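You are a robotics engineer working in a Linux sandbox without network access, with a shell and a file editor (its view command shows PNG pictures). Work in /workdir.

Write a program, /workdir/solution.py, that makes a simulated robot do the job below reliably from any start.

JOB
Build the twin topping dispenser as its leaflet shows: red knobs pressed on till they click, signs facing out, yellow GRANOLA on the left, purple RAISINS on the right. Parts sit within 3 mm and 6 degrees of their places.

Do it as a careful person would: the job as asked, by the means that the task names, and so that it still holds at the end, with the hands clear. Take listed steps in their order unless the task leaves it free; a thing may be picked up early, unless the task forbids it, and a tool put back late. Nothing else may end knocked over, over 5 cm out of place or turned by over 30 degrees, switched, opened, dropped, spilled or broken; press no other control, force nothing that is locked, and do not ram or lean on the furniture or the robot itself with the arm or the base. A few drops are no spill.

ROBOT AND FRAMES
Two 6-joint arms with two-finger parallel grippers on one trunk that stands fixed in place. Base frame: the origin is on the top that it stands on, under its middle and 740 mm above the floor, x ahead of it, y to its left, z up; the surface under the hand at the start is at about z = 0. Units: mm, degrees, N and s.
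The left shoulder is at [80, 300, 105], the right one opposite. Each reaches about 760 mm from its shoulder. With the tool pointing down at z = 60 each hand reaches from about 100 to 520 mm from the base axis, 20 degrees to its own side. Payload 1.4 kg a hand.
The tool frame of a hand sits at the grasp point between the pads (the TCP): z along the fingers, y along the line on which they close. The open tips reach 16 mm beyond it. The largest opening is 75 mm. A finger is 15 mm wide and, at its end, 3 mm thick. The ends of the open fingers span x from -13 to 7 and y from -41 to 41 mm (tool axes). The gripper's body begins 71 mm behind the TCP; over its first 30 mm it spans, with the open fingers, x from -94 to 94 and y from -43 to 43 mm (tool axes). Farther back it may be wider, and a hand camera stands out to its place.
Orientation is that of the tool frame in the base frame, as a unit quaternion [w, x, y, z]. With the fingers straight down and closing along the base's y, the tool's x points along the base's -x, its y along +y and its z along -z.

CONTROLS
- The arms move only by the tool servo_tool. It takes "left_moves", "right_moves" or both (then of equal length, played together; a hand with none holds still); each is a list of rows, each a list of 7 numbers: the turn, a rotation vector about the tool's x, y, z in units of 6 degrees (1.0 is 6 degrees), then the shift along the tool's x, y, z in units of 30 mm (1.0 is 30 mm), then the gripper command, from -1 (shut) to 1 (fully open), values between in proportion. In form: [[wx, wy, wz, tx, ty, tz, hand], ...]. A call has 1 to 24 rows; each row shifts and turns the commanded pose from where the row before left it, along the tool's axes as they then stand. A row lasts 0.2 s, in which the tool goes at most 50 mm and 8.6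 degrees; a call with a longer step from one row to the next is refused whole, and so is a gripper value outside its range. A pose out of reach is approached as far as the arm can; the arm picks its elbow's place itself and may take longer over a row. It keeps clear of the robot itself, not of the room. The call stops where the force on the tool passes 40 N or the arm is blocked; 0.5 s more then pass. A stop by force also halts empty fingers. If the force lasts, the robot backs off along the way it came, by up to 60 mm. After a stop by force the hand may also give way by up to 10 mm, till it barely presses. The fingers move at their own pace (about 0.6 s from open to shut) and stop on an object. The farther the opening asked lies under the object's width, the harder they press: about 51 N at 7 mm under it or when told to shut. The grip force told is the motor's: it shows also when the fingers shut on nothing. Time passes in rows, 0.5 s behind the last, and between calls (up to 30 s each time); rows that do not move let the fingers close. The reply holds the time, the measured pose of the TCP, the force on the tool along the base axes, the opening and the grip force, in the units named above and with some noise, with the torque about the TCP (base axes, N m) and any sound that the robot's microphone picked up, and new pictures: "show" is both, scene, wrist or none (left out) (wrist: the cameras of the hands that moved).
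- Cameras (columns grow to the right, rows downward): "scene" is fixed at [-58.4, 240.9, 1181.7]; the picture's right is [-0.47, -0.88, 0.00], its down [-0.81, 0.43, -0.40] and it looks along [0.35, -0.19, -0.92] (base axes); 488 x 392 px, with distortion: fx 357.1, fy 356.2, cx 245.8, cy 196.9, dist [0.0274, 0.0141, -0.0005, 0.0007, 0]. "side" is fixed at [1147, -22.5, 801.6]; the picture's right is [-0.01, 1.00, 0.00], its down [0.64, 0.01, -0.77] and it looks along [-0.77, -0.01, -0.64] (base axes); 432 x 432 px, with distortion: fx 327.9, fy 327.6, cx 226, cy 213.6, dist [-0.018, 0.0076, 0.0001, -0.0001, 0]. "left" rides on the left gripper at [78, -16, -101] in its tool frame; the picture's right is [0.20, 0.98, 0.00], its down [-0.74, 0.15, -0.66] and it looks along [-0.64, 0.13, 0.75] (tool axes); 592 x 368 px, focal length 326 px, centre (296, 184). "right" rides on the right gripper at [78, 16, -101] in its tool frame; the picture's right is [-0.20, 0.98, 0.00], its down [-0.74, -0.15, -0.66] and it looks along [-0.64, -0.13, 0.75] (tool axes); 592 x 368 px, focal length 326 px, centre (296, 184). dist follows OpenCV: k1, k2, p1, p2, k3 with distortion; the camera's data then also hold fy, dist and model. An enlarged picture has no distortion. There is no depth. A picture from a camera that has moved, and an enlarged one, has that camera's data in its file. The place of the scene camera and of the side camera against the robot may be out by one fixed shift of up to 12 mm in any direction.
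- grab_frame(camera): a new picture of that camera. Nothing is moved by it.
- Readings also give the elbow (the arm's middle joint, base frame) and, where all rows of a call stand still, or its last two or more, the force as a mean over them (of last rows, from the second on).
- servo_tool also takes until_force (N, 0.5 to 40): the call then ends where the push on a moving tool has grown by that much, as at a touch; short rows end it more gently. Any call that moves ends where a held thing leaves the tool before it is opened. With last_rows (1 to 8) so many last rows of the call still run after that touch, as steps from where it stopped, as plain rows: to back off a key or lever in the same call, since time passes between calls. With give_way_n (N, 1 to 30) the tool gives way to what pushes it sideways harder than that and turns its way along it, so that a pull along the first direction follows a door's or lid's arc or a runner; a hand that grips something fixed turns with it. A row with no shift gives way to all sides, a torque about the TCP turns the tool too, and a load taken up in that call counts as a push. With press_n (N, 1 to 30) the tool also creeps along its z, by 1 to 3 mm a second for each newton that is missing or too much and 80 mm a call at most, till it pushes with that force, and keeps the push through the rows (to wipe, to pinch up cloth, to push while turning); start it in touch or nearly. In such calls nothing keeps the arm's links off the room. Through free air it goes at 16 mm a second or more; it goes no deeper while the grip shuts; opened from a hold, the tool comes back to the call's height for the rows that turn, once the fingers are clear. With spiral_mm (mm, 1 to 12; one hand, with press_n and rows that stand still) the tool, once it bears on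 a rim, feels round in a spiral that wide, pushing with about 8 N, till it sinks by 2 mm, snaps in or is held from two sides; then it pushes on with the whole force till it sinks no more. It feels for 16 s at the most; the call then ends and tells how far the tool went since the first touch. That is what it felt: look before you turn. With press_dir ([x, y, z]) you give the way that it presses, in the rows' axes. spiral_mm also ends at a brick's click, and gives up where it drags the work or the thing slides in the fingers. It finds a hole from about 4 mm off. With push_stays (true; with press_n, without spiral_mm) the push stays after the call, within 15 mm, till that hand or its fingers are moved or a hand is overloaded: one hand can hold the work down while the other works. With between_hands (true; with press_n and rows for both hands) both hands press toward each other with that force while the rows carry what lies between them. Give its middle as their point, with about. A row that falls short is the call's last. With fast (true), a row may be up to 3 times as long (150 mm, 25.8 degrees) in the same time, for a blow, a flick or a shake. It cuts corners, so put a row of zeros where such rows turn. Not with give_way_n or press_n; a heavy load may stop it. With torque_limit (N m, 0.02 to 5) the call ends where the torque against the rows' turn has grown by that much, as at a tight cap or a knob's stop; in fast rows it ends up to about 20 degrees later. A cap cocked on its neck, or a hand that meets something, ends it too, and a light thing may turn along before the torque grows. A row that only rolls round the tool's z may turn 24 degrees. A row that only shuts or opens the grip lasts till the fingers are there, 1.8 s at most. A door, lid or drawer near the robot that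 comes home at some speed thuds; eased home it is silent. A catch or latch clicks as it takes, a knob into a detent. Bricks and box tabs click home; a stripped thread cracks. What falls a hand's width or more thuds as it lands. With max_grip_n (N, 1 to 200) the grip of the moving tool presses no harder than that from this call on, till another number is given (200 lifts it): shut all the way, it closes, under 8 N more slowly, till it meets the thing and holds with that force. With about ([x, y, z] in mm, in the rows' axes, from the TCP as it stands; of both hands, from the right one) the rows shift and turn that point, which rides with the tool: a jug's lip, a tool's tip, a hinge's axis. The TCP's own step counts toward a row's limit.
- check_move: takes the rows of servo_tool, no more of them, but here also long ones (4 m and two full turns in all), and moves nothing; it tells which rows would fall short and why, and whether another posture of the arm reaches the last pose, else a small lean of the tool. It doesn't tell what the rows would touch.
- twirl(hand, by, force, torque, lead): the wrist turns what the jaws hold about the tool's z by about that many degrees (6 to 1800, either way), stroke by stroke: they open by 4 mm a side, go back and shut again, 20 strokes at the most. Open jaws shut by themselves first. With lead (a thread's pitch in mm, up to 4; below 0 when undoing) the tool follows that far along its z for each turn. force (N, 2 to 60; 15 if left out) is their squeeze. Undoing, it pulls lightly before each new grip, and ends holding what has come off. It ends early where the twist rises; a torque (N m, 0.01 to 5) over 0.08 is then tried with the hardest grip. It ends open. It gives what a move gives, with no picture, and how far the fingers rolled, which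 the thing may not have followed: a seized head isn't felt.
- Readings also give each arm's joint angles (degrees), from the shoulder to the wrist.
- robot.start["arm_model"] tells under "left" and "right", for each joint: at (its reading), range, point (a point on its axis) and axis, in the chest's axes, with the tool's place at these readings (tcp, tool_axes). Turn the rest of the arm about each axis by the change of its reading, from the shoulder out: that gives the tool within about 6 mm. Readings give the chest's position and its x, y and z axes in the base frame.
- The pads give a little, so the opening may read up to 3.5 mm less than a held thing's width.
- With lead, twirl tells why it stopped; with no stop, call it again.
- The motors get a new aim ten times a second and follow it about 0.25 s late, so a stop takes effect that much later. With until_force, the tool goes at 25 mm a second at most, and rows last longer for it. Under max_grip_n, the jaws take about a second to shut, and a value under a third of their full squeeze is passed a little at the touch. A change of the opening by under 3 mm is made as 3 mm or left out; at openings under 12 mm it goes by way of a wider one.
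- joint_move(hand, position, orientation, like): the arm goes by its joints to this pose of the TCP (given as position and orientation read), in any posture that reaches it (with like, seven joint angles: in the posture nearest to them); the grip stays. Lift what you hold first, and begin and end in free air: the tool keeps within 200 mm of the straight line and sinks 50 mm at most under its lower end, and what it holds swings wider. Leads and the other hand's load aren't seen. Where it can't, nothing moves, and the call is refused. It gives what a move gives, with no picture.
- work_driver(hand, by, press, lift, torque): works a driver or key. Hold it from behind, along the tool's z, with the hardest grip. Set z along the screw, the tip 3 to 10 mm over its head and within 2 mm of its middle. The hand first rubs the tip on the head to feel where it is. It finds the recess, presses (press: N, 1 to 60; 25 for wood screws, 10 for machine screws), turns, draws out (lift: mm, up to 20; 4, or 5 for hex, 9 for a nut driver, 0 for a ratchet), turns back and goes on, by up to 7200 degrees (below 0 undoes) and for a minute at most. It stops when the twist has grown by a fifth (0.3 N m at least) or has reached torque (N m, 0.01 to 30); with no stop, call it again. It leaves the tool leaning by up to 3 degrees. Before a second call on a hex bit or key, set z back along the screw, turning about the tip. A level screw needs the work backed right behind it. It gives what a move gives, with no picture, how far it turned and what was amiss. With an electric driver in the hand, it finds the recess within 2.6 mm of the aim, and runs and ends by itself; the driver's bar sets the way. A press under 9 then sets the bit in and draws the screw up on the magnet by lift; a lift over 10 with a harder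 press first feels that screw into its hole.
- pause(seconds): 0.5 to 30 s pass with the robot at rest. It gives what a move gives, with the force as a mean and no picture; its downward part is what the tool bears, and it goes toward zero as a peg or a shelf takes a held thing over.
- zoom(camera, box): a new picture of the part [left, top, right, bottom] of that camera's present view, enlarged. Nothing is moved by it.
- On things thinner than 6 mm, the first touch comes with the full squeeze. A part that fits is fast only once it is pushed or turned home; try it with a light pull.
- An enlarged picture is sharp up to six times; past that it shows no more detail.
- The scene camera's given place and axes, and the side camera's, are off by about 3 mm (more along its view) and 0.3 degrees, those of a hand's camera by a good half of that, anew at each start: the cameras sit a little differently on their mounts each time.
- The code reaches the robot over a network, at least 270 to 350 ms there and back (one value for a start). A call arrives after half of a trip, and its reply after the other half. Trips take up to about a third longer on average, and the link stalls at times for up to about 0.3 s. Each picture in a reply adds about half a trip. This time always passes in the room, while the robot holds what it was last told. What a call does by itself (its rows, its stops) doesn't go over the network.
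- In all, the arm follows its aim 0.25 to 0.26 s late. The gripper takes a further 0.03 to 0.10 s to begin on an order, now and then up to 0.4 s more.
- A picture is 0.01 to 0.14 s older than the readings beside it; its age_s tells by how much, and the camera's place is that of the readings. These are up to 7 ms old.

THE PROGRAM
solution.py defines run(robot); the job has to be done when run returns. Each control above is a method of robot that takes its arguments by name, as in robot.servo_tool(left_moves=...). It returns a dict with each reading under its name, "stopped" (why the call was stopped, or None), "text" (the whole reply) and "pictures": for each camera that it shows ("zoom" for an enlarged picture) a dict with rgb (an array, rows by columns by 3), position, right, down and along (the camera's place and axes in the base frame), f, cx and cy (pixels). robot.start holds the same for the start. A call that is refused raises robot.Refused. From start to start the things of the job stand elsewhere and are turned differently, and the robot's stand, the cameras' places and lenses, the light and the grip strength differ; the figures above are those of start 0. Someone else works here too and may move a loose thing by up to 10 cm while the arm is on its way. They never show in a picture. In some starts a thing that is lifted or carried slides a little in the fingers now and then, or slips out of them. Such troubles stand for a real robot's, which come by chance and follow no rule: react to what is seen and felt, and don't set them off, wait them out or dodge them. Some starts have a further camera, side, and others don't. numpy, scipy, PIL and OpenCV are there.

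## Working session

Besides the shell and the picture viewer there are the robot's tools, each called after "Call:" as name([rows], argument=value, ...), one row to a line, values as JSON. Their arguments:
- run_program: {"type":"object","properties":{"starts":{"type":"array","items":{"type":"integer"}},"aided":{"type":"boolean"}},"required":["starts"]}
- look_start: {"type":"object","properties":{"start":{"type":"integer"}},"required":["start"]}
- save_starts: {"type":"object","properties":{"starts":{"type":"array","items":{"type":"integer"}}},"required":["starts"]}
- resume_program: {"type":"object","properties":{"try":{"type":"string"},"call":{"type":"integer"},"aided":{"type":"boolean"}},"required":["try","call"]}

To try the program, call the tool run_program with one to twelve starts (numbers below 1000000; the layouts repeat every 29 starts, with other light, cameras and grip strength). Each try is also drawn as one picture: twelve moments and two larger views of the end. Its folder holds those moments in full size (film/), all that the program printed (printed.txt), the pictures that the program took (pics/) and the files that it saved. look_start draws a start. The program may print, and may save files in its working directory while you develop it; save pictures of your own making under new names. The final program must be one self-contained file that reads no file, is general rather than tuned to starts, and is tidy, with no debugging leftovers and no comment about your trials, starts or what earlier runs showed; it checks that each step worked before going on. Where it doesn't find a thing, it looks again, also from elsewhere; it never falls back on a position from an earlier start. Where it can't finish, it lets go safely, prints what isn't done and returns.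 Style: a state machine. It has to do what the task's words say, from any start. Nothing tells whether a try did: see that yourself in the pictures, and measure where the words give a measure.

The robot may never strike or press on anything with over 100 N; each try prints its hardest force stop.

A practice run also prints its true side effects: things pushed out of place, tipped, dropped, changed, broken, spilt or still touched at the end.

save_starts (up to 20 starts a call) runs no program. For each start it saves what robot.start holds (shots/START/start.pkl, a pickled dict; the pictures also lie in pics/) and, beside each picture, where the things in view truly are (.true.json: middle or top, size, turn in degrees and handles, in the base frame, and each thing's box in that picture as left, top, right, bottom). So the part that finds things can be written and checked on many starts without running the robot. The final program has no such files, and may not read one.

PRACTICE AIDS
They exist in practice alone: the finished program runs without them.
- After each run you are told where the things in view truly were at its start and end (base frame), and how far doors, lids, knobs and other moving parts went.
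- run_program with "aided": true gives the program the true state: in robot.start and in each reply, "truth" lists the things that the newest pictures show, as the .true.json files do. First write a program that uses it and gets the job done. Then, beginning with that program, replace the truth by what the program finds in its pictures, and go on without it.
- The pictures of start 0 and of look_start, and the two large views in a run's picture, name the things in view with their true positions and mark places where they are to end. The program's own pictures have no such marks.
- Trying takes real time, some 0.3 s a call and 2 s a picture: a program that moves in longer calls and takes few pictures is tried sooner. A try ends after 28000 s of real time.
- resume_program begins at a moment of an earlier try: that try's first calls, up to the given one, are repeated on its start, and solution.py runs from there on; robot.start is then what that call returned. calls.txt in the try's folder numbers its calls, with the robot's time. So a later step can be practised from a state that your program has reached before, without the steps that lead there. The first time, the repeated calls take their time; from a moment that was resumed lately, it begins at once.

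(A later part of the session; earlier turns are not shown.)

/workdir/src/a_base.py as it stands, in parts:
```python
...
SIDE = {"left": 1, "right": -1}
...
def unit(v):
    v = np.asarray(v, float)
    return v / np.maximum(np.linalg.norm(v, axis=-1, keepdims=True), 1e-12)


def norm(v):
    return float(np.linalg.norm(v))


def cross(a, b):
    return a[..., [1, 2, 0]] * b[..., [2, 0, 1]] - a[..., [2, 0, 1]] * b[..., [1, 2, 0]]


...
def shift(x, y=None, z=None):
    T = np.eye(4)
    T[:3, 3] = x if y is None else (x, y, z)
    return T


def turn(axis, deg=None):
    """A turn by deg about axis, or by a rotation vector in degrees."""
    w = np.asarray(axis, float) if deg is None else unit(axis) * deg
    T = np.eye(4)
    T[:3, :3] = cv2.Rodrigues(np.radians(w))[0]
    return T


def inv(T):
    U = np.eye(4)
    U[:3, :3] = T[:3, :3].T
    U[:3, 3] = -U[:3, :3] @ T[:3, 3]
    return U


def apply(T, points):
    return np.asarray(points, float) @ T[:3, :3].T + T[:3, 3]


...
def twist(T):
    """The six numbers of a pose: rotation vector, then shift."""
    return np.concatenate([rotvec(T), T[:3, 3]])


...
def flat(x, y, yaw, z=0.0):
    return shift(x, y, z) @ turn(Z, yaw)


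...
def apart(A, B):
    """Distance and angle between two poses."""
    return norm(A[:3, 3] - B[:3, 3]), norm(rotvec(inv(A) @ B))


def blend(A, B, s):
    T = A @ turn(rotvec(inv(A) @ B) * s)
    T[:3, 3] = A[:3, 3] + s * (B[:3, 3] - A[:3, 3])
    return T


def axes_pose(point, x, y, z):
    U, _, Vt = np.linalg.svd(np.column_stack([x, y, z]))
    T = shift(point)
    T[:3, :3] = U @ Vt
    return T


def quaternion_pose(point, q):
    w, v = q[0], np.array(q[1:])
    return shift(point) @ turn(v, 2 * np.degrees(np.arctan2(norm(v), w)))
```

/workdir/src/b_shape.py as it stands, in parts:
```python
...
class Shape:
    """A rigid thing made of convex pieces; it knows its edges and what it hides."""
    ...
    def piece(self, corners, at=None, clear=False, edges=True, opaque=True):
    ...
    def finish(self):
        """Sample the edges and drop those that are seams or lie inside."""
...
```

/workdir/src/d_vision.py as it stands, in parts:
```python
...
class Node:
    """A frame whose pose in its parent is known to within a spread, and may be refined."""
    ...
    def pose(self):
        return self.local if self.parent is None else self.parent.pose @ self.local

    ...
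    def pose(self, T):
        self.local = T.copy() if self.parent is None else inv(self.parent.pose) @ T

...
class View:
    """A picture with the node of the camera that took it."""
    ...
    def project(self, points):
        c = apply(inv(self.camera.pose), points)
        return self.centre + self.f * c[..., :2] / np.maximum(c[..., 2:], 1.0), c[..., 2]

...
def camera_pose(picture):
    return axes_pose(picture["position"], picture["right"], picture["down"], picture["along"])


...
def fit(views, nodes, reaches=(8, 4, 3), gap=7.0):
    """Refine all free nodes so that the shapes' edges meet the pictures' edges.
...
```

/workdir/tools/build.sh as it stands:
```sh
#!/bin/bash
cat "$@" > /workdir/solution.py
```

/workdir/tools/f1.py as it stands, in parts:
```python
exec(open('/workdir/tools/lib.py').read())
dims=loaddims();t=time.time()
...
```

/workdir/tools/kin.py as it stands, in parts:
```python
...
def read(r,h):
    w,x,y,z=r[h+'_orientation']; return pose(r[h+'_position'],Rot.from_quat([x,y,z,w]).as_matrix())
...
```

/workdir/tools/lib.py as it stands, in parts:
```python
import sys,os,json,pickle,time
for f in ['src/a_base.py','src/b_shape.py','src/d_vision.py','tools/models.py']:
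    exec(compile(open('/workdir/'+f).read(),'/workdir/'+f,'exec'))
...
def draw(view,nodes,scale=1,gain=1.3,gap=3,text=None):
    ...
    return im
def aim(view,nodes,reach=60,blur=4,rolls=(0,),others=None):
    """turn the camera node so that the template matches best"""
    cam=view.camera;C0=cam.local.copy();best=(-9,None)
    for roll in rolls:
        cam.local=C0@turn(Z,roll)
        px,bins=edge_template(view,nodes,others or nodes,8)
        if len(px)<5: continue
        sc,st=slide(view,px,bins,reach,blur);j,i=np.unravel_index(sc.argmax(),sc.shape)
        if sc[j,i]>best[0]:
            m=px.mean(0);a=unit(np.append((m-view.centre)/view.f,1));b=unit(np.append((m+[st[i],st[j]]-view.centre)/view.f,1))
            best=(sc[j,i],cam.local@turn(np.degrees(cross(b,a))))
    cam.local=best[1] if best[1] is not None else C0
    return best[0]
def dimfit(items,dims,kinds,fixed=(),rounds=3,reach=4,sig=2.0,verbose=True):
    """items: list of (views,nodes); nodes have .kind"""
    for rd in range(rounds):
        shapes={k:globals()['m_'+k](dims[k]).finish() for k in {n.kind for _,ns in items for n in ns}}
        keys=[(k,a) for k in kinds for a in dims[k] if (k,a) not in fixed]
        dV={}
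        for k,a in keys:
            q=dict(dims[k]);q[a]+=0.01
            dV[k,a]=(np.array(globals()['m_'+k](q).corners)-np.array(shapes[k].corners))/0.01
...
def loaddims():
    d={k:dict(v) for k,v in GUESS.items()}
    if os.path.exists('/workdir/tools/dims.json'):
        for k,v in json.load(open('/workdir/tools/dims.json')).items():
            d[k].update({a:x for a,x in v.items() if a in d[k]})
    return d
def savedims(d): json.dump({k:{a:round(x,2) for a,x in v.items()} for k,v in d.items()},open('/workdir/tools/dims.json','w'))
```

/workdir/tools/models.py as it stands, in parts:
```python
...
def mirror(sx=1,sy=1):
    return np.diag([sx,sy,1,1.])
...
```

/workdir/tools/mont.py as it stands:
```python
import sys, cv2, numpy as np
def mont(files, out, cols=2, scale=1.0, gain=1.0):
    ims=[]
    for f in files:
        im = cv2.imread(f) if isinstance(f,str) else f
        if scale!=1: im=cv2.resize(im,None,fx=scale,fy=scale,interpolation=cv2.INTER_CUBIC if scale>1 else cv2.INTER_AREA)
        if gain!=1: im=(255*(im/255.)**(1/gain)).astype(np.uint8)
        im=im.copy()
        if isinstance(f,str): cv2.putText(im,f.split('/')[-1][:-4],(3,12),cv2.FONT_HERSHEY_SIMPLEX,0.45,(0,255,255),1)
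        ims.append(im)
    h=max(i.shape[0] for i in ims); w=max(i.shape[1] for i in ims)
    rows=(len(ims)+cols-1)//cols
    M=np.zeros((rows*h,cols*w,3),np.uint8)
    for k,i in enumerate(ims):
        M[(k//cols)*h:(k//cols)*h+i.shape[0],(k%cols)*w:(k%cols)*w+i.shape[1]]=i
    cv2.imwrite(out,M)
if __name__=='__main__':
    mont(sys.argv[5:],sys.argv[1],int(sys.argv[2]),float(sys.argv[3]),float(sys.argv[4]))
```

View /workdir/v/a.png

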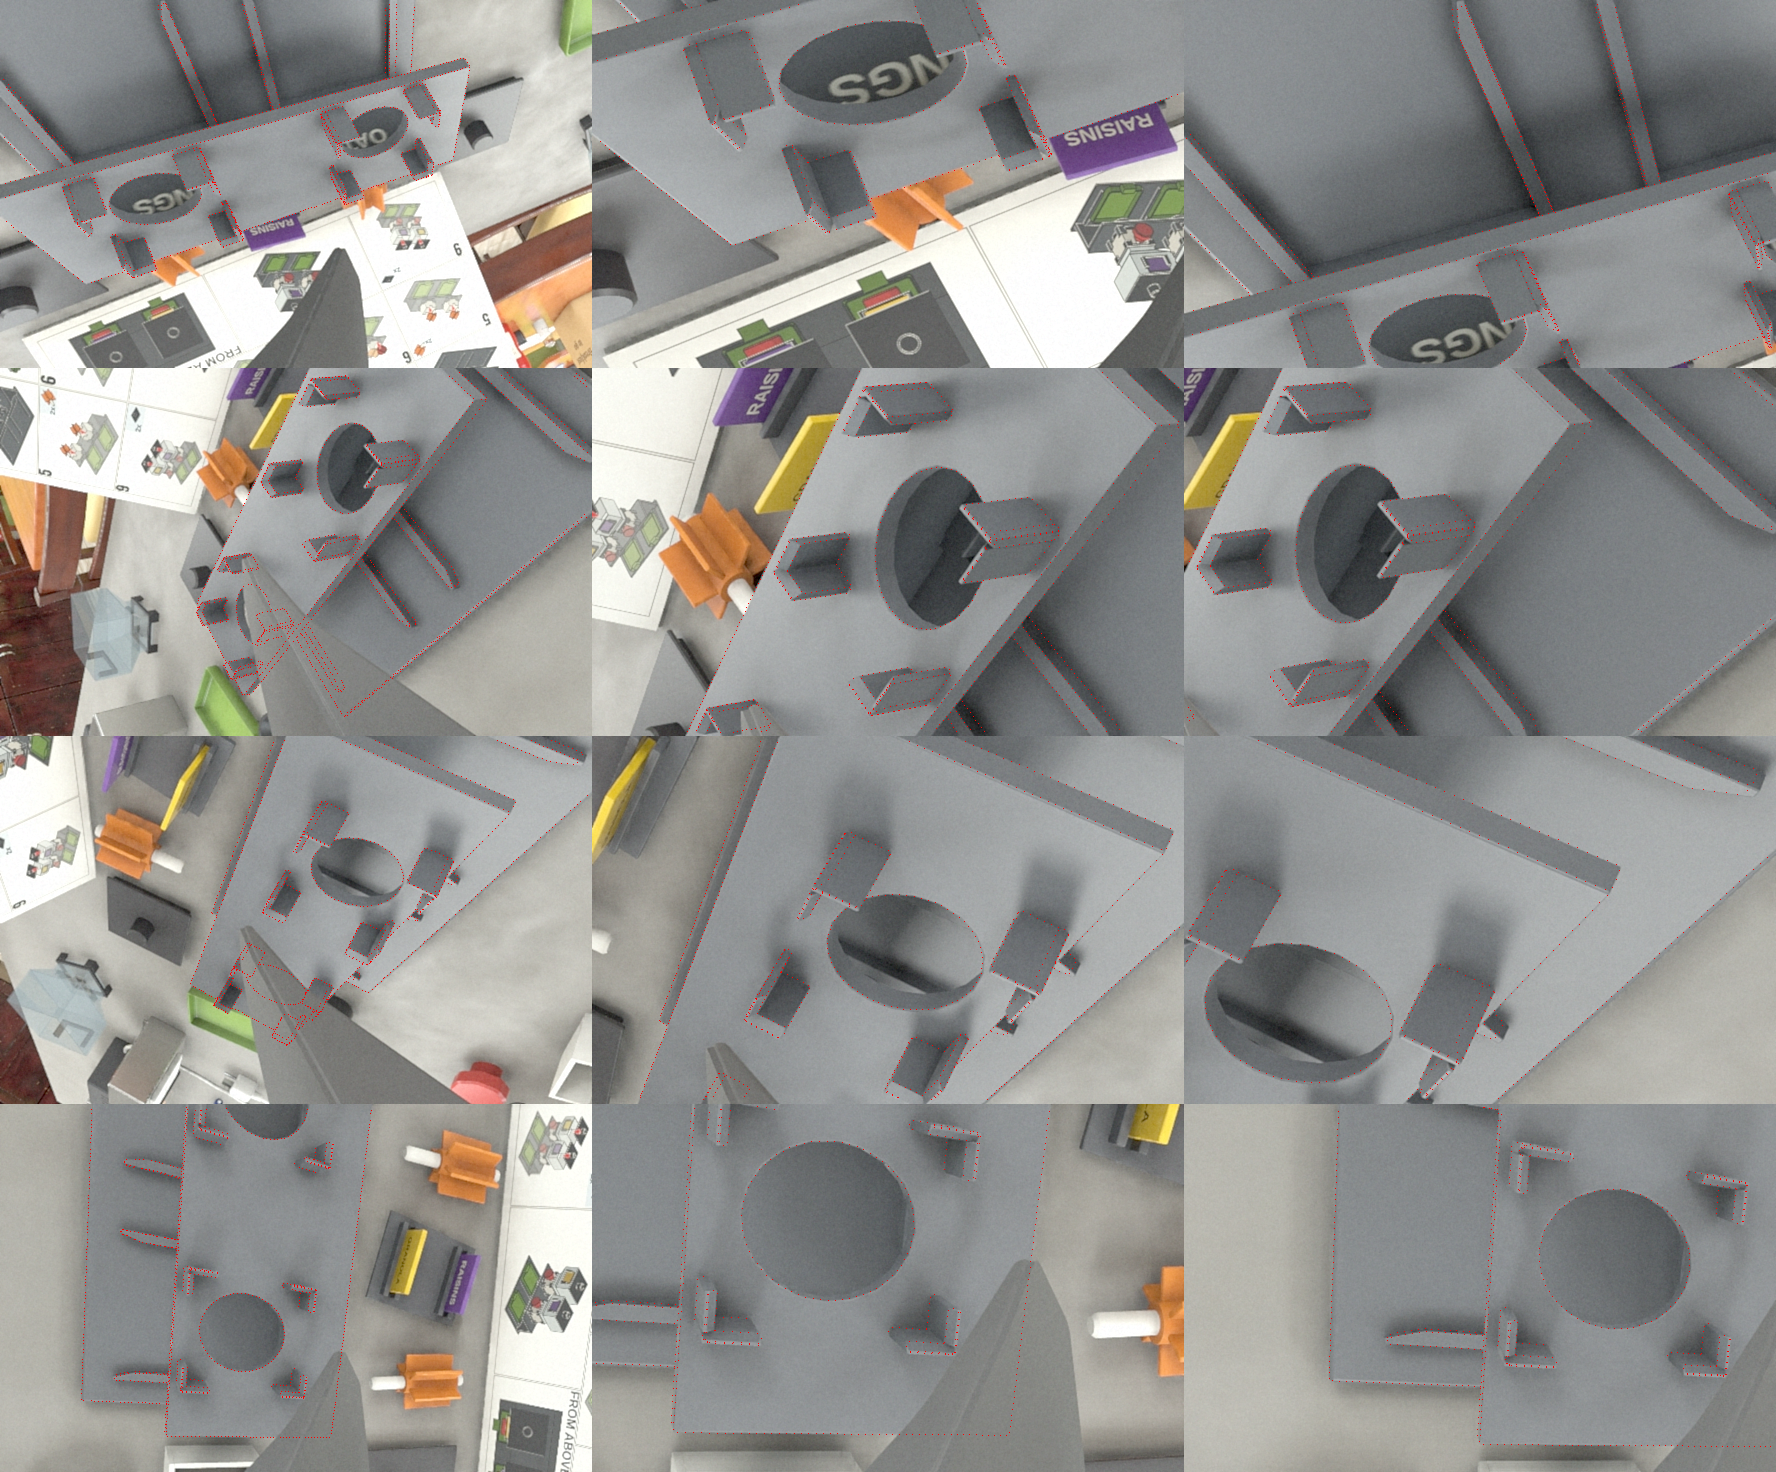

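```bash
cd /workdir; cat > src/e_arm.py <<'EOF'

# ---------------------------------------------------------------- the arms' kinematics

LOW = np.array([-148.0, -88.0, 2.0, -88.0, -88.0, -118.0])
HIGH = np.array([148.0, 118.0, 175.0, 88.0, 88.0, 118.0])
LINKS = np.array([[0, 0, 0], [20, 0, 0], [0, 0, 264], [245, 0, 60], [74, 0, 0], [0, 0, 0]], float)
JOINT_AXES = (2, 1, 1, 1, 2, 0)
TOOL = shift(166.3, 0, -44) @ turn(Y, 90)


def shoulder(hand):
    return np.array([60.0, 300.0 * SIDE[hand], 105.0])


def joints_of(reading, hand):
    a, s = reading[hand + "_joint angles"], SIDE[hand]
    return np.array([-s * a[0], a[1], a[3], a[4], s * (a[5] - 90), -s * a[6]])


def tool_of(reading, hand):
    return quaternion_pose(reading[hand + "_position"], reading[hand + "_orientation"])


def frames(hand, q):
    """Poses of the six links and the tool, for joint angles of any leading shape."""
    a = np.radians(np.asarray(q, float) - (0, 0, 90, 0, 0, 0))
    step = np.zeros(a.shape + (4, 4))
    step[..., :3, 3], step[..., 3, 3] = LINKS, 1
    step[..., 0, :3, 3] = shoulder(hand)
    for k, axis in enumerate(JOINT_AXES):
        i, j = (axis + 1) % 3, (axis + 2) % 3
        step[..., k, axis, axis] = 1
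        step[..., k, i, i] = step[..., k, j, j] = np.cos(a[..., k])
        step[..., k, j, i], step[..., k, i, j] = np.sin(a[..., k]), -np.sin(a[..., k])
    chain = [step[..., 0, :, :]]
    for k in range(1, 6):
        chain.append(chain[-1] @ step[..., k, :, :])
    return np.stack(chain + [chain[-1] @ TOOL], -3)


def forward(hand, q):
    return frames(hand, q)[..., 6, :, :]


def inverse(hand, T):
    """Joint angles for tool poses of any leading shape; NaN where the arm is too short."""
    x, y, z = T[..., :3, 0], T[..., :3, 1], T[..., :3, 2]
    wrist = T[..., :3, 3] - TOOL[0, 3] * z + TOOL[2, 3] * x - shoulder(hand)
    heading = np.arctan2(wrist[..., 1], wrist[..., 0])
    c, s = np.cos(heading), np.sin(heading)
    swing = np.arcsin(np.clip(c * z[..., 1] - s * z[..., 0], -1, 1))
    pitch = np.arctan2(-z[..., 2], c * z[..., 0] + s * z[..., 1])
    pitch = np.where(pitch < -np.pi / 2, pitch + 2 * np.pi, pitch)
    up = np.stack([np.sin(pitch) * c, np.sin(pitch) * s, np.cos(pitch)], -1)
    roll = np.arctan2((y * up).sum(-1), -(x * up).sum(-1))
    u = np.hypot(wrist[..., 0], wrist[..., 1]) - LINKS[1, 0] - LINKS[4, 0] * np.cos(pitch)
    v = wrist[..., 2] + LINKS[4, 0] * np.sin(pitch)
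    upper, fore, span = LINKS[2, 2], norm(LINKS[3]), np.hypot(u, v)
    cosine = (upper ** 2 + span ** 2 - fore ** 2) / (2 * upper * span)
    lean = np.arctan2(u, v) - np.arccos(np.where(np.abs(cosine) <= 1, cosine, np.nan))
    slope = np.arctan2(upper * np.cos(lean) - v, u - upper * np.sin(lean)) + np.arctan2(LINKS[3, 2], LINKS[3, 0])
    return np.degrees(np.stack([heading, lean, slope - lean + np.pi / 2, pitch - slope, swing, roll], -1))


def leeway(q):
    """Degrees to the nearest joint limit; negative where the pose is out of reach."""
    return np.nan_to_num(np.minimum(q - LOW, HIGH - q).min(-1), nan=-99.0)


def jacobian(hand, q):
    """Turn (degrees) and shift (mm) of the tool along the base axes for a degree of each joint."""
    F = frames(hand, q)
    axes = np.array([F[k, :3, a] for k, a in enumerate(JOINT_AXES)])
    return np.vstack([axes.T, np.radians(cross(axes, F[6, :3, 3] - F[:6, :3, 3])).T])


def rows_to(start, poses, grip):
    rows = []
    for T in poses:
        d = twist(inv(start) @ T)
        rows.append([*(d[:3] / 6).tolist(), *(d[3:] / 30).tolist(), grip])
        start = T
    return rows

EOF
cat > tools/truthnodes.py <<'EOF'
KIND={'dispenser stand':'stand','catch pan':'pan','black chute':'chute','wheel housing':'housing','paddle wheel':'wheel','clear hopper':'hopper','granola sign':'sign','raisins sign':'sign','hopper cover':'cover','red knob':'knob'}
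OFF={'pan':(0,10.2,0),'wheel':(0,10.5,20.6),'hopper':(0,4,0),'sign':(0,0,4)}
def truth_nodes(truth,sh):
    out=[]
    for t in truth:
        k=KIND[t['name']];T=flat(t['centre'][0],t['centre'][1],t['yaw'])@shift(OFF.get(k,(0,0,0)))
        n=Node(T,spread=[.02,.02,.4,.4,.4,.05] if k=='stand' else [.1,.1,1,1.,1.,.3],shape=sh[k]);n.kind=k;out.append(n)
        if t['name']=='granola sign':
            n=Node(flat(t['centre'][0],t['centre'][1],t['yaw'])@shift(0,26,0),spread=[.1,.1,1,1,1,.1],shape=sh['rack']);n.kind='rack';out.append(n)
    return out
def m_finger():
    s=Shape()
    s.piece(np.array([(7,0,16),(-13,0,16),(7,4,16),(-13,4,16),(7,0,-62),(-75,0,-55),(7,26,-62),(-75,26,-55)],float))
    s.box((-110,12),(-2,30),(-85,-60))
    return s.finish()
FING=m_finger()
def finger_nodes(tool,gap):
    a=Node(shift(0,gap/2,0),tool,shape=FING,measured=False);b=Node(shift(0,-gap/2,0)@mirror(1,-1),tool,shape=FING,measured=False)
    return [a,b]
EOF
cat > tools/ex2.py <<'EOF'
import pickle,time,json
class Ex:
    def __init__(s,robot):
        s.robot=robot;s.r=robot.start;s.cmd={h:tool_of(s.r,h) for h in SIDE};s.grip={h:1 for h in SIDE};s.log=[]
        s.mount={h:inv(s.cmd[h])@camera_pose(s.r['pictures'][h]) for h in SIDE if h in s.r['pictures']}
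    def send(s,h,Ts,**kw):
        ps=[];P=s.cmd[h]
        for T in Ts:
            d,a=apart(P,T);n=int(max(d/45,a/8.3))+1;ps+=[blend(P,T,k/n) for k in range(1,n+1)];P=T
        rows=rows_to(s.cmd[h],ps,s.grip[h]);s.cmd[h]=P
        for k in range(0,len(rows),24):
            s.r=s.robot.servo_tool(**{h+'_moves':rows[k:k+24]},**kw)
            if s.r['stopped']: print('STOP',s.r['stopped'])
        return s.r
    def goq(s,h,*qs):
        q0=inverse(h,s.cmd[h]);Ts=[]
        for q in qs:
            n=int(np.abs(q-q0).max()/5)+1;Ts+=[forward(h,q0+(q-q0)*k/n) for k in range(1,n+1)];q0=q
        return s.send(h,Ts+[Ts[-1]])
    def high(s,h,q1=None,then=None):
        q=inverse(h,s.cmd[h]);a=np.array([q[0],-10,85,60,0,0.]);b=a.copy();b[0]=a[0] if q1 is None else q1
        s.goq(h,a,b,*([] if then is None else [then]))
    def view_q(s,h,tgt,dist,az,el,leafy):
        al=-np.array([np.cos(np.radians(el))*np.cos(np.radians(az)),np.cos(np.radians(el))*np.sin(np.radians(az)),np.sin(np.radians(el))])
        ri=unit(cross(al,Z));B=axes_pose(np.array(tgt)-al*dist,ri,cross(al,ri),al)
        T=np.array([B@turn(Z,roll)@turn(X,-15)@inv(s.mount[h]) for roll in range(0,360,10)])
        q=inverse(h,T);m=leeway(q);F=frames(h,np.nan_to_num(q))
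        ok=(m>3)&(T[:,2,3]>140)&(F[:,4,2,3]>190)&~((T[:,0,3]>470)&(abs(T[:,1,3]-leafy)<280)&(T[:,2,3]<320))&(SIDE[h]*T[:,1,3]>-120)&(SIDE[h]*F[:,4,1,3]>-60)&(F[:,4,0,3]>130)&(np.hypot(F[:,4,0,3]-60,F[:,4,1,3]-300*SIDE[h])>210)
        if ok.any(): return q[np.argmax(np.where(ok,np.minimum(m,25)-abs(q[:,5])/20,-99))]
EOF
cat > tools/e5.py <<'EOF'
def run(robot):
    e=Ex(robot);sh={k:globals()['m_'+k](v).finish() for k,v in DIMS.items()}
    truth=robot.start['truth'];rng=np.random.default_rng(int(truth[0]['centre'][0]))
    leafy=[t for t in truth if t['name']=='granola sign'][0]['centre'][1]
    for h in SIDE: e.high(h,SIDE[h]*50)
    for h in SIDE:
        mine=[t for t in truth if t['centre'][1]*SIDE[h]>-100]
        for t in mine+[t for t in mine if t['name']=='dispenser stand']*3:
            kind=KIND[t['name']]
            for el in (rng.uniform(12,25),rng.uniform(35,85)):
                q=None
                for k in range(60):
                    q=e.view_q(h,t['centre'],rng.uniform(250,550),rng.uniform(0,360),el,leafy)
                    if q is not None: break
                if q is None: continue
                e.high(h,q[0],q)
                p=robot.grab_frame(camera=h)['pictures'][h]
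                tool=Node(camera_pose(p)@inv(e.mount[h]),spread=[3,3,3,8,8,8]);cam=Node(camera_pose(p),spread=[3,3,3,12,12,12])
                fing=finger_nodes(Node(inv(e.mount[h]),cam),75);ns=truth_nodes(truth,sh);v=View(p,cam)
                aim(v,ns,60,4,(-6,-4,-2,0,2,4,6),ns+fing);fit([v],ns+fing,(10,6,4))
                ps=[p]
                spots=[(t['centre'],0.5*norm(t['size']))] if kind!='stand' else [(apply(ns[0].pose,c),75) for c in ((-80,0,60),(80,0,60),(0,-50,20))]
                for c,rad in spots:
                    u,d=v.project(np.array(c,float));b=v.f*rad/d;a=b*592/368
                    box=[int(max(0,u[0]-a)),int(max(0,u[1]-b)),int(min(592,u[0]+a)),int(min(368,u[1]+b))]
                    if box[2]-box[0]>20 and box[3]-box[1]>20: ps.append(robot.zoom(camera=h,box=box)['pictures']['zoom'])
                ps=[dict(p,rgb=cv2.imencode('.png',p['rgb'])[1]) for p in ps]
                e.log.append(dict(h=h,kind=kind,pics=ps,r={k:x for k,x in e.r.items() if k!='pictures'},cmd=e.cmd[h],mount=e.mount[h],cam=cam.local,truth=truth,target=t))
        e.high(h,SIDE[h]*50)
        pickle.dump(e.log,open('log.pkl','wb'))
EOF
python3 - <<'EOF'
import re
s=open('/workdir/tools/lib.py').read()
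a=s[s.index('def aim('):s.index('def dimfit')]
open('/workdir/tools/aim.py','w').write(a)
s=s.replace("'tools/models.py']","'src/e_arm.py','tools/models.py','tools/truthnodes.py']")
open('/workdir/tools/lib.py','w').write(s)
EOF
python3 - <<'EOF'
exec(open('/workdir/tools/lib.py').read())
d=loaddims();s=d['stand']
for k in s: s[k]*=130/131.3
dz=108-s['bz']
for k in ('bt','sz0','sz1','rz','bz','bc'): s[k]+=dz
savedims(d);print(s)
open('/workdir/tools/dims.py','w').write('DIMS='+repr(d)+'\n')
st=pickle.load(open('/workdir/shots/9/start.pkl','rb'))
for h in SIDE: print(joints_of(st,h),inverse(h,tool_of(st,h)),apart(forward(h,joints_of(st,h)),tool_of(st,h)))
q=np.array([20,10,80,30,40,-70.]);print(inverse('left',forward('left',q)))
EOF
tools/build.sh src/{a_base,b_shape,d_vision,e_arm}.py tools/{models,truthnodes,aim,dims,ex2,e5}.py
```

```text
{'bt': 10.564356435643573, 'w': 130.019801980198, 'wy': 52.77227722772276, 'sy0': -36.544554455445535, 'sy1': 59.485148514851474, 'sz0': 77.78217821782178, 'sz1': 85.2871287128713, 'sx': 66.02970297029702, 'hy': -0.584158415841584, 'hr': 23.168316831683164, 'r0': 41.54455445544554, 'r1': 46.980198019801975, 'rt': 44.69306930693069, 'ry0': -60.34653465346534, 'ryc': -49.683168316831676, 'ry1': 49.5049504950495, 'rz': 16.138613861386148, 'b0': 29.920792079207917, 'b1': 32.554455445544555, 'b2': 32.15841584158415, 'bz': 108.0, 'bc': 104.97029702970296, 'ba': 18.81188118811881, 'bb': 32.74257425742574}
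[-0.4 26.  71.8 83.3 -0.4 -0.4] [-0.39 25.96 71.84 83.23 -0.35 -0.38] (0.2573224258459689, 0.0864753260116518)
[-62.3  21.3  81.2  77.   -0.4 -62.1] [-62.28  21.33  81.11  77.    -0.42 -62.05] (0.4093889531452205, 0.06507487727979024)
[ 20.  10.  80.  30.  40. -70.]
```

Call:
run_program(starts=[0,3,13,25,17,8], aided=true)

```text
start 0: the program ran to its end; ended at 505 s after 199 calls; force stops 0; side effects: none; picture: runs/008_start0/film.png
truly, at the start (base frame, mm): dispenser stand middle [334.0, 2.0, 54.0], turned -93.0 degrees; catch pan middle [353.0, 309.0, 11.0], turned -80.0 degrees; black chute middle [279.0, 196.0, 19.0], turned -69.0 degrees; wheel housing middle [104.0, 75.0, 20.0], turned 23.0 degrees; paddle wheel middle [492.0, 72.0, 21.0], turned -90.0 degrees; clear hopper middle [575.0, 398.0, 53.0], turned -156.0 degrees; granola sign middle [458.0, -7.0, 22.0], turned -102.0 degrees; hopper cover middle [485.0, 195.0, 16.0], turned -90.0 degrees; catch pan middle [406.0, -384.0, 11.0], turned -153.0 degrees; black chute middle [239.0, -218.0, 19.0], turned 164.0 degrees; wheel housing middle [323.0, -189.0, 20.0], turned 87.0 degrees; paddle wheel middle [480.0, -104.0, 21.0], turned -87.0 degrees; clear hopper middle [620.0, -384.0, 53.0], turned 120.0 degrees; raisins sign middle [509.0, -19.0, 22.0], turned -102.0 degrees; hopper cover middle [485.0, -215.0, 16.0], turned -90.0 degrees; red knob middle [138.0, 177.0, 15.0], turned 55.0 degrees
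truly, at the end (base frame, mm): dispenser stand middle [334.0, 2.0, 54.0], turned -93.0 degrees; catch pan middle [353.0, 309.0, 11.0], turned -80.0 degrees; black chute middle [279.0, 196.0, 19.0], turned -69.0 degrees; wheel housing middle [104.0, 75.0, 20.0], turned 23.0 degrees; paddle wheel middle [492.0, 72.0, 21.0], turned -90.0 degrees; clear hopper middle [575.0, 398.0, 53.0], turned -156.0 degrees; granola sign middle [458.0, -7.0, 22.0], turned -102.0 degrees; hopper cover middle [485.0, 195.0, 16.0], turned -90.0 degrees; catch pan middle [406.0, -384.0, 11.0], turned -153.0 degrees; black chute middle [239.0, -218.0, 19.0], turned 164.0 degrees; wheel housing middle [323.0, -189.0, 20.0], turned 87.0 degrees; paddle wheel middle [480.0, -104.0, 21.0], turned -87.0 degrees; clear hopper middle [620.0, -384.0, 53.0], turned 120.0 degrees; raisins sign middle [509.0, -19.0, 22.0], turned -102.0 degrees; hopper cover middle [485.0, -215.0, 16.0], turned -90.0 degrees; red knob middle [138.0, 177.0, 15.0], turned 55.0 degrees

start 3: the program ran to its end; ended at 478 s after 185 calls; force stops 0; side effects: none; picture: runs/008_start3/film.png
truly, at the start (base frame, mm): dispenser stand middle [233.0, 67.0, 54.0], turned -177.0 degrees; catch pan middle [385.0, 440.0, 11.0], turned 174.0 degrees; black chute middle [185.0, 254.0, 19.0], turned 143.0 degrees; wheel housing middle [377.0, 317.0, 20.0], turned -92.0 degrees; paddle wheel middle [466.0, 188.0, 21.0], turned -81.0 degrees; clear hopper middle [555.0, 510.0, 53.0], turned -149.0 degrees; granola sign middle [437.0, 72.0, 22.0], turned -67.0 degrees; hopper cover middle [485.0, 295.0, 16.0], turned -90.0 degrees; catch pan middle [326.0, -196.0, 11.0], turned -105.0 degrees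; black chute middle [277.0, -83.0, 19.0], turned 52.0 degrees; wheel housing middle [178.0, -160.0, 20.0], turned -173.0 degrees; paddle wheel middle [482.0, -14.0, 21.0], turned -85.0 degrees; clear hopper middle [455.0, -343.0, 53.0], turned -122.0 degrees; raisins sign middle [484.0, 93.0, 22.0], turned -67.0 degrees; hopper cover middle [485.0, -115.0, 16.0], turned -90.0 degrees; red knob middle [203.0, 373.0, 15.0], turned 22.0 degrees
truly, at the end (base frame, mm): dispenser stand middle [233.0, 67.0, 54.0], turned -177.0 degrees; catch pan middle [385.0, 440.0, 11.0], turned 174.0 degrees; black chute middle [185.0, 254.0, 19.0], turned 143.0 degrees; wheel housing middle [377.0, 317.0, 20.0], turned -92.0 degrees; paddle wheel middle [466.0, 188.0, 21.0], turned -81.0 degrees; clear hopper middle [555.0, 510.0, 53.0], turned -149.0 degrees; granola sign middle [437.0, 72.0, 22.0], turned -67.0 degrees; hopper cover middle [485.0, 295.0, 16.0], turned -90.0 degrees; catch pan middle [326.0, -196.0, 11.0], turned -105.0 degrees; black chute middle [277.0, -83.0, 19.0], turned 52.0 degrees; wheel housing middle [178.0, -160.0, 20.0], turned -173.0 degrees; paddle wheel middle [482.0, -14.0, 21.0], turned -85.0 degrees; clear hopper middle [455.0, -343.0, 53.0], turned -122.0 degrees; raisins sign middle [484.0, 93.0, 22.0], turned -67.0 degrees; hopper cover middle [485.0, -115.0, 16.0], turned -90.0 degrees; red knob middle [203.0, 373.0, 15.0], turned 22.0 degrees

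start 13: the program ran to its end; ended at 416 s after 161 calls; force stops 0; side effects: none; picture: runs/008_start13/film.png
truly, at the start (base frame, mm): dispenser stand middle [322.0, 51.0, 54.0], turned -88.0 degrees; catch pan middle [153.0, 439.0, 11.0], turned -88.0 degrees; black chute middle [350.0, 290.0, 19.0], turned 20.0 degrees; wheel housing middle [502.0, 277.0, 20.0], turned -152.0 degrees; paddle wheel middle [485.0, 190.0, 21.0], turned -90.0 degrees; clear hopper middle [568.0, 402.0, 53.0], turned -54.0 degrees; granola sign middle [471.0, 111.0, 22.0], turned -87.0 degrees; hopper cover middle [349.0, 416.0, 16.0], turned -98.0 degrees; catch pan middle [128.0, -138.0, 11.0], turned 47.0 degrees; black chute middle [149.0, 189.0, 19.0], turned 165.0 degrees; wheel housing middle [324.0, -169.0, 20.0], turned 52.0 degrees; paddle wheel middle [497.0, 1.0, 21.0], turned -99.0 degrees; clear hopper middle [492.0, -285.0, 53.0], turned 1.0 degrees; raisins sign middle [523.0, 114.0, 22.0], turned -87.0 degrees; hopper cover middle [494.0, -132.0, 16.0], turned -94.0 degrees; red knob middle [248.0, 317.0, 15.0], turned 56.0 degrees
truly, at the end (base frame, mm): dispenser stand middle [322.0, 51.0, 54.0], turned -88.0 degrees; catch pan middle [153.0, 439.0, 11.0], turned -88.0 degrees; black chute middle [350.0, 290.0, 19.0], turned 20.0 degrees; wheel housing middle [502.0, 277.0, 20.0], turned -152.0 degrees; paddle wheel middle [485.0, 190.0, 21.0], turned -90.0 degrees; clear hopper middle [568.0, 402.0, 53.0], turned -54.0 degrees; granola sign middle [471.0, 111.0, 22.0], turned -87.0 degrees; hopper cover middle [349.0, 416.0, 16.0], turned -98.0 degrees; catch pan middle [128.0, -138.0, 11.0], turned 47.0 degrees; black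 chute middle [149.0, 189.0, 19.0], turned 165.0 degrees; wheel housing middle [324.0, -169.0, 20.0], turned 52.0 degrees; paddle wheel middle [497.0, 1.0, 21.0], turned -99.0 degrees; clear hopper middle [492.0, -285.0, 53.0], turned 1.0 degrees; raisins sign middle [523.0, 114.0, 22.0], turned -87.0 degrees; hopper cover middle [494.0, -132.0, 16.0], turned -94.0 degrees; red knob middle [248.0, 317.0, 15.0], turned 56.0 degrees

start 25: the program ran to its end; ended at 424 s after 176 calls; force stops 0; side effects: none; picture: runs/008_start25/film.png
truly, at the start (base frame, mm): dispenser stand middle [323.0, 77.0, 54.0], turned -90.0 degrees; catch pan middle [327.0, 467.0, 11.0], turned 58.0 degrees; black chute middle [154.0, 384.0, 19.0], turned -62.0 degrees; wheel housing middle [284.0, 344.0, 20.0], turned 128.0 degrees; paddle wheel middle [477.0, 198.0, 21.0], turned -102.0 degrees; clear hopper middle [564.0, 485.0, 53.0], turned -63.0 degrees; granola sign middle [459.0, 97.0, 22.0], turned -98.0 degrees; hopper cover middle [403.0, 314.0, 16.0], turned -171.0 degrees; catch pan middle [328.0, -341.0, 11.0], turned 172.0 degrees; black chute middle [139.0, 26.0, 19.0], turned 84.0 degrees; wheel housing middle [123.0, -146.0, 20.0], turned 166.0 degrees; paddle wheel middle [462.0, 4.0, 21.0], turned -95.0 degrees; clear hopper middle [565.0, -194.0, 53.0], turned -124.0 degrees; raisins sign middle [510.0, 90.0, 22.0], turned -98.0 degrees; hopper cover middle [302.0, -143.0, 16.0], turned 7.0 degrees; red knob middle [222.0, 259.0, 15.0], turned 158.0 degrees
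truly, at the end (base frame, mm): dispenser stand middle [323.0, 77.0, 54.0], turned -90.0 degrees; catch pan middle [327.0, 467.0, 11.0], turned 58.0 degrees; black chute middle [154.0, 384.0, 19.0], turned -62.0 degrees; wheel housing middle [284.0, 344.0, 20.0], turned 128.0 degrees; paddle wheel middle [477.0, 198.0, 21.0], turned -102.0 degrees; clear hopper middle [564.0, 485.0, 53.0], turned -63.0 degrees; granola sign middle [459.0, 97.0, 22.0], turned -98.0 degrees; hopper cover middle [403.0, 314.0, 16.0], turned -171.0 degrees; catch pan middle [328.0, -341.0, 11.0], turned 172.0 degrees; black chute middle [139.0, 26.0, 19.0], turned 84.0 degrees; wheel housing middle [123.0, -146.0, 20.0], turned 166.0 degrees; paddle wheel middle [462.0, 4.0, 21.0], turned -95.0 degrees; clear hopper middle [565.0, -194.0, 53.0], turned -124.0 degrees; raisins sign middle [510.0, 90.0, 22.0], turned -98.0 degrees; hopper cover middle [302.0, -143.0, 16.0], turned 7.0 degrees; red knob middle [222.0, 259.0, 15.0], turned 158.0 degrees

start 17: the program ran to its end; ended at 464 s after 185 calls; force stops 0; side effects: none; picture: runs/008_start17/film.png
truly, at the start (base frame, mm): dispenser stand middle [287.0, -4.0, 54.0], turned 87.0 degrees; catch pan middle [451.0, 339.0, 11.0], turned -177.0 degrees; black chute middle [202.0, 282.0, 19.0], turned -153.0 degrees; wheel housing middle [376.0, 197.0, 20.0], turned 132.0 degrees; paddle wheel middle [467.0, 104.0, 21.0], turned -89.0 degrees; clear hopper middle [598.0, 355.0, 53.0], turned -52.0 degrees; granola sign middle [468.0, -1.0, 22.0], turned -106.0 degrees; hopper cover middle [485.0, 195.0, 16.0], turned -90.0 degrees; catch pan middle [282.0, -380.0, 11.0], turned -75.0 degrees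; black chute middle [119.0, 0.0, 19.0], turned -169.0 degrees; wheel housing middle [280.0, -255.0, 20.0], turned 19.0 degrees; paddle wheel middle [488.0, -98.0, 21.0], turned -94.0 degrees; clear hopper middle [525.0, -361.0, 53.0], turned -97.0 degrees; raisins sign middle [518.0, -16.0, 22.0], turned -106.0 degrees; hopper cover middle [443.0, -215.0, 16.0], turned 96.0 degrees; red knob middle [183.0, 175.0, 15.0], turned 92.0 degrees
truly, at the end (base frame, mm): dispenser stand middle [287.0, -4.0, 54.0], turned 87.0 degrees; catch pan middle [451.0, 339.0, 11.0], turned -177.0 degrees; black chute middle [202.0, 282.0, 19.0], turned -153.0 degrees; wheel housing middle [376.0, 197.0, 20.0], turned 132.0 degrees; paddle wheel middle [467.0, 104.0, 21.0], turned -89.0 degrees; clear hopper middle [598.0, 355.0, 53.0], turned -52.0 degrees; granola sign middle [468.0, -1.0, 22.0], turned -106.0 degrees; hopper cover middle [485.0, 195.0, 16.0], turned -90.0 degrees; catch pan middle [282.0, -380.0, 11.0], turned -75.0 degrees; black chute middle [119.0, 0.0, 19.0], turned -169.0 degrees; wheel housing middle [280.0, -255.0, 20.0], turned 19.0 degrees; paddle wheel middle [488.0, -98.0, 21.0], turned -94.0 degrees; clear hopper middle [525.0, -361.0, 53.0], turned -97.0 degrees; raisins sign middle [518.0, -16.0, 22.0], turned -106.0 degrees; hopper cover middle [443.0, -215.0, 16.0], turned 96.0 degrees; red knob middle [183.0, 175.0, 15.0], turned 92.0 degrees

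start 8: the program ran to its end; ended at 504 s after 194 calls; force stops 0; side effects: none; picture: runs/008_start8/film.png
truly, at the start (base frame, mm): dispenser stand middle [344.0, -24.0, 54.0], turned -89.0 degrees; catch pan middle [321.0, 359.0, 11.0], turned 33.0 degrees; black chute middle [201.0, 227.0, 19.0], turned -178.0 degrees; wheel housing middle [334.0, 197.0, 20.0], turned 138.0 degrees; paddle wheel middle [488.0, 110.0, 21.0], turned -83.0 degrees; clear hopper middle [632.0, 378.0, 53.0], turned -164.0 degrees; granola sign middle [459.0, -10.0, 22.0], turned -90.0 degrees; hopper cover middle [476.0, 224.0, 16.0], turned -96.0 degrees; catch pan middle [356.0, -294.0, 11.0], turned -140.0 degrees; black chute middle [188.0, 66.0, 19.0], turned 97.0 degrees; wheel housing middle [547.0, -242.0, 20.0], turned -158.0 degrees; paddle wheel middle [491.0, -139.0, 21.0], turned -92.0 degrees; clear hopper middle [557.0, -445.0, 53.0], turned 13.0 degrees; raisins sign middle [511.0, -10.0, 22.0], turned -90.0 degrees; hopper cover middle [161.0, -160.0, 16.0], turned -141.0 degrees; red knob middle [96.0, 111.0, 15.0], turned 62.0 degrees
truly, at the end (base frame, mm): dispenser stand middle [329.0, -90.0, 54.0], turned -90.0 degrees; catch pan middle [321.0, 359.0, 11.0], turned 33.0 degrees; black chute middle [201.0, 227.0, 19.0], turned -178.0 degrees; wheel housing middle [334.0, 197.0, 20.0], turned 138.0 degrees; paddle wheel middle [488.0, 110.0, 21.0], turned -83.0 degrees; clear hopper middle [632.0, 378.0, 53.0], turned -164.0 degrees; granola sign middle [459.0, -10.0, 22.0], turned -90.0 degrees; hopper cover middle [476.0, 224.0, 16.0], turned -96.0 degrees; catch pan middle [356.0, -294.0, 11.0], turned -140.0 degrees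; black chute middle [188.0, 66.0, 19.0], turned 97.0 degrees; wheel housing middle [547.0, -242.0, 20.0], turned -158.0 degrees; paddle wheel middle [491.0, -139.0, 21.0], turned -92.0 degrees; clear hopper middle [557.0, -445.0, 53.0], turned 13.0 degrees; raisins sign middle [511.0, -10.0, 22.0], turned -90.0 degrees; hopper cover middle [161.0, -160.0, 16.0], turned -141.0 degrees; red knob middle [96.0, 111.0, 15.0], turned 62.0 degrees
```

```bash
cd /workdir
cat > tools/f2.py <<'EOF'
exec(open('/workdir/tools/lib.py').read())
import glob
def dec(p): return dict(p,rgb=cv2.imdecode(p['rgb'],1))
def load(kinds,sh,starts=(0,3,13,25,17)):
    for s in starts:
        for L in pickle.load(open(f'runs/008_start{s}/log.pkl','rb')):
            if kinds is None or L['kind'] in kinds:
                cam=Node(camera_pose(L['pics'][0]),spread=[3,3,3,12,12,12]);cam.local=L['cam'].copy()
                fing=finger_nodes(Node(inv(L['mount']),cam),75)
                for f in fing: f.kind='finger'
                yield s,L,cam,[View(dec(p),cam) for p in L['pics']],truth_nodes(L['truth'],sh),fing
if __name__=='__main__':
    dims=loaddims();sh={k:globals()['m_'+k](v).finish() for k,v in dims.items()}
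    for kind in sys.argv[1:]:
        ims=[]
        for s,L,cam,vs,ns,fing in load([kind],sh):
            if len(vs)<2: continue
            fit(vs[:1],ns+fing,(6,4));fit(vs,ns+fing,(8,4,3))
            v=vs[1];im=draw(v,ns,gain=1.4,gap=4,text=f'{s}')
            if v.camera.pose[2,1]>0.3: im=im[::-1,::-1]
            ims.append(im[:,96:496] if kind!='stand' else im)
        mont(ims[:15 if kind!='stand' else 12],f'v/{kind}.png',5 if kind!='stand' else 3)
EOF
python3 tools/f2.py knob chute hopper pan cover stand
```

```text
(no output)
```

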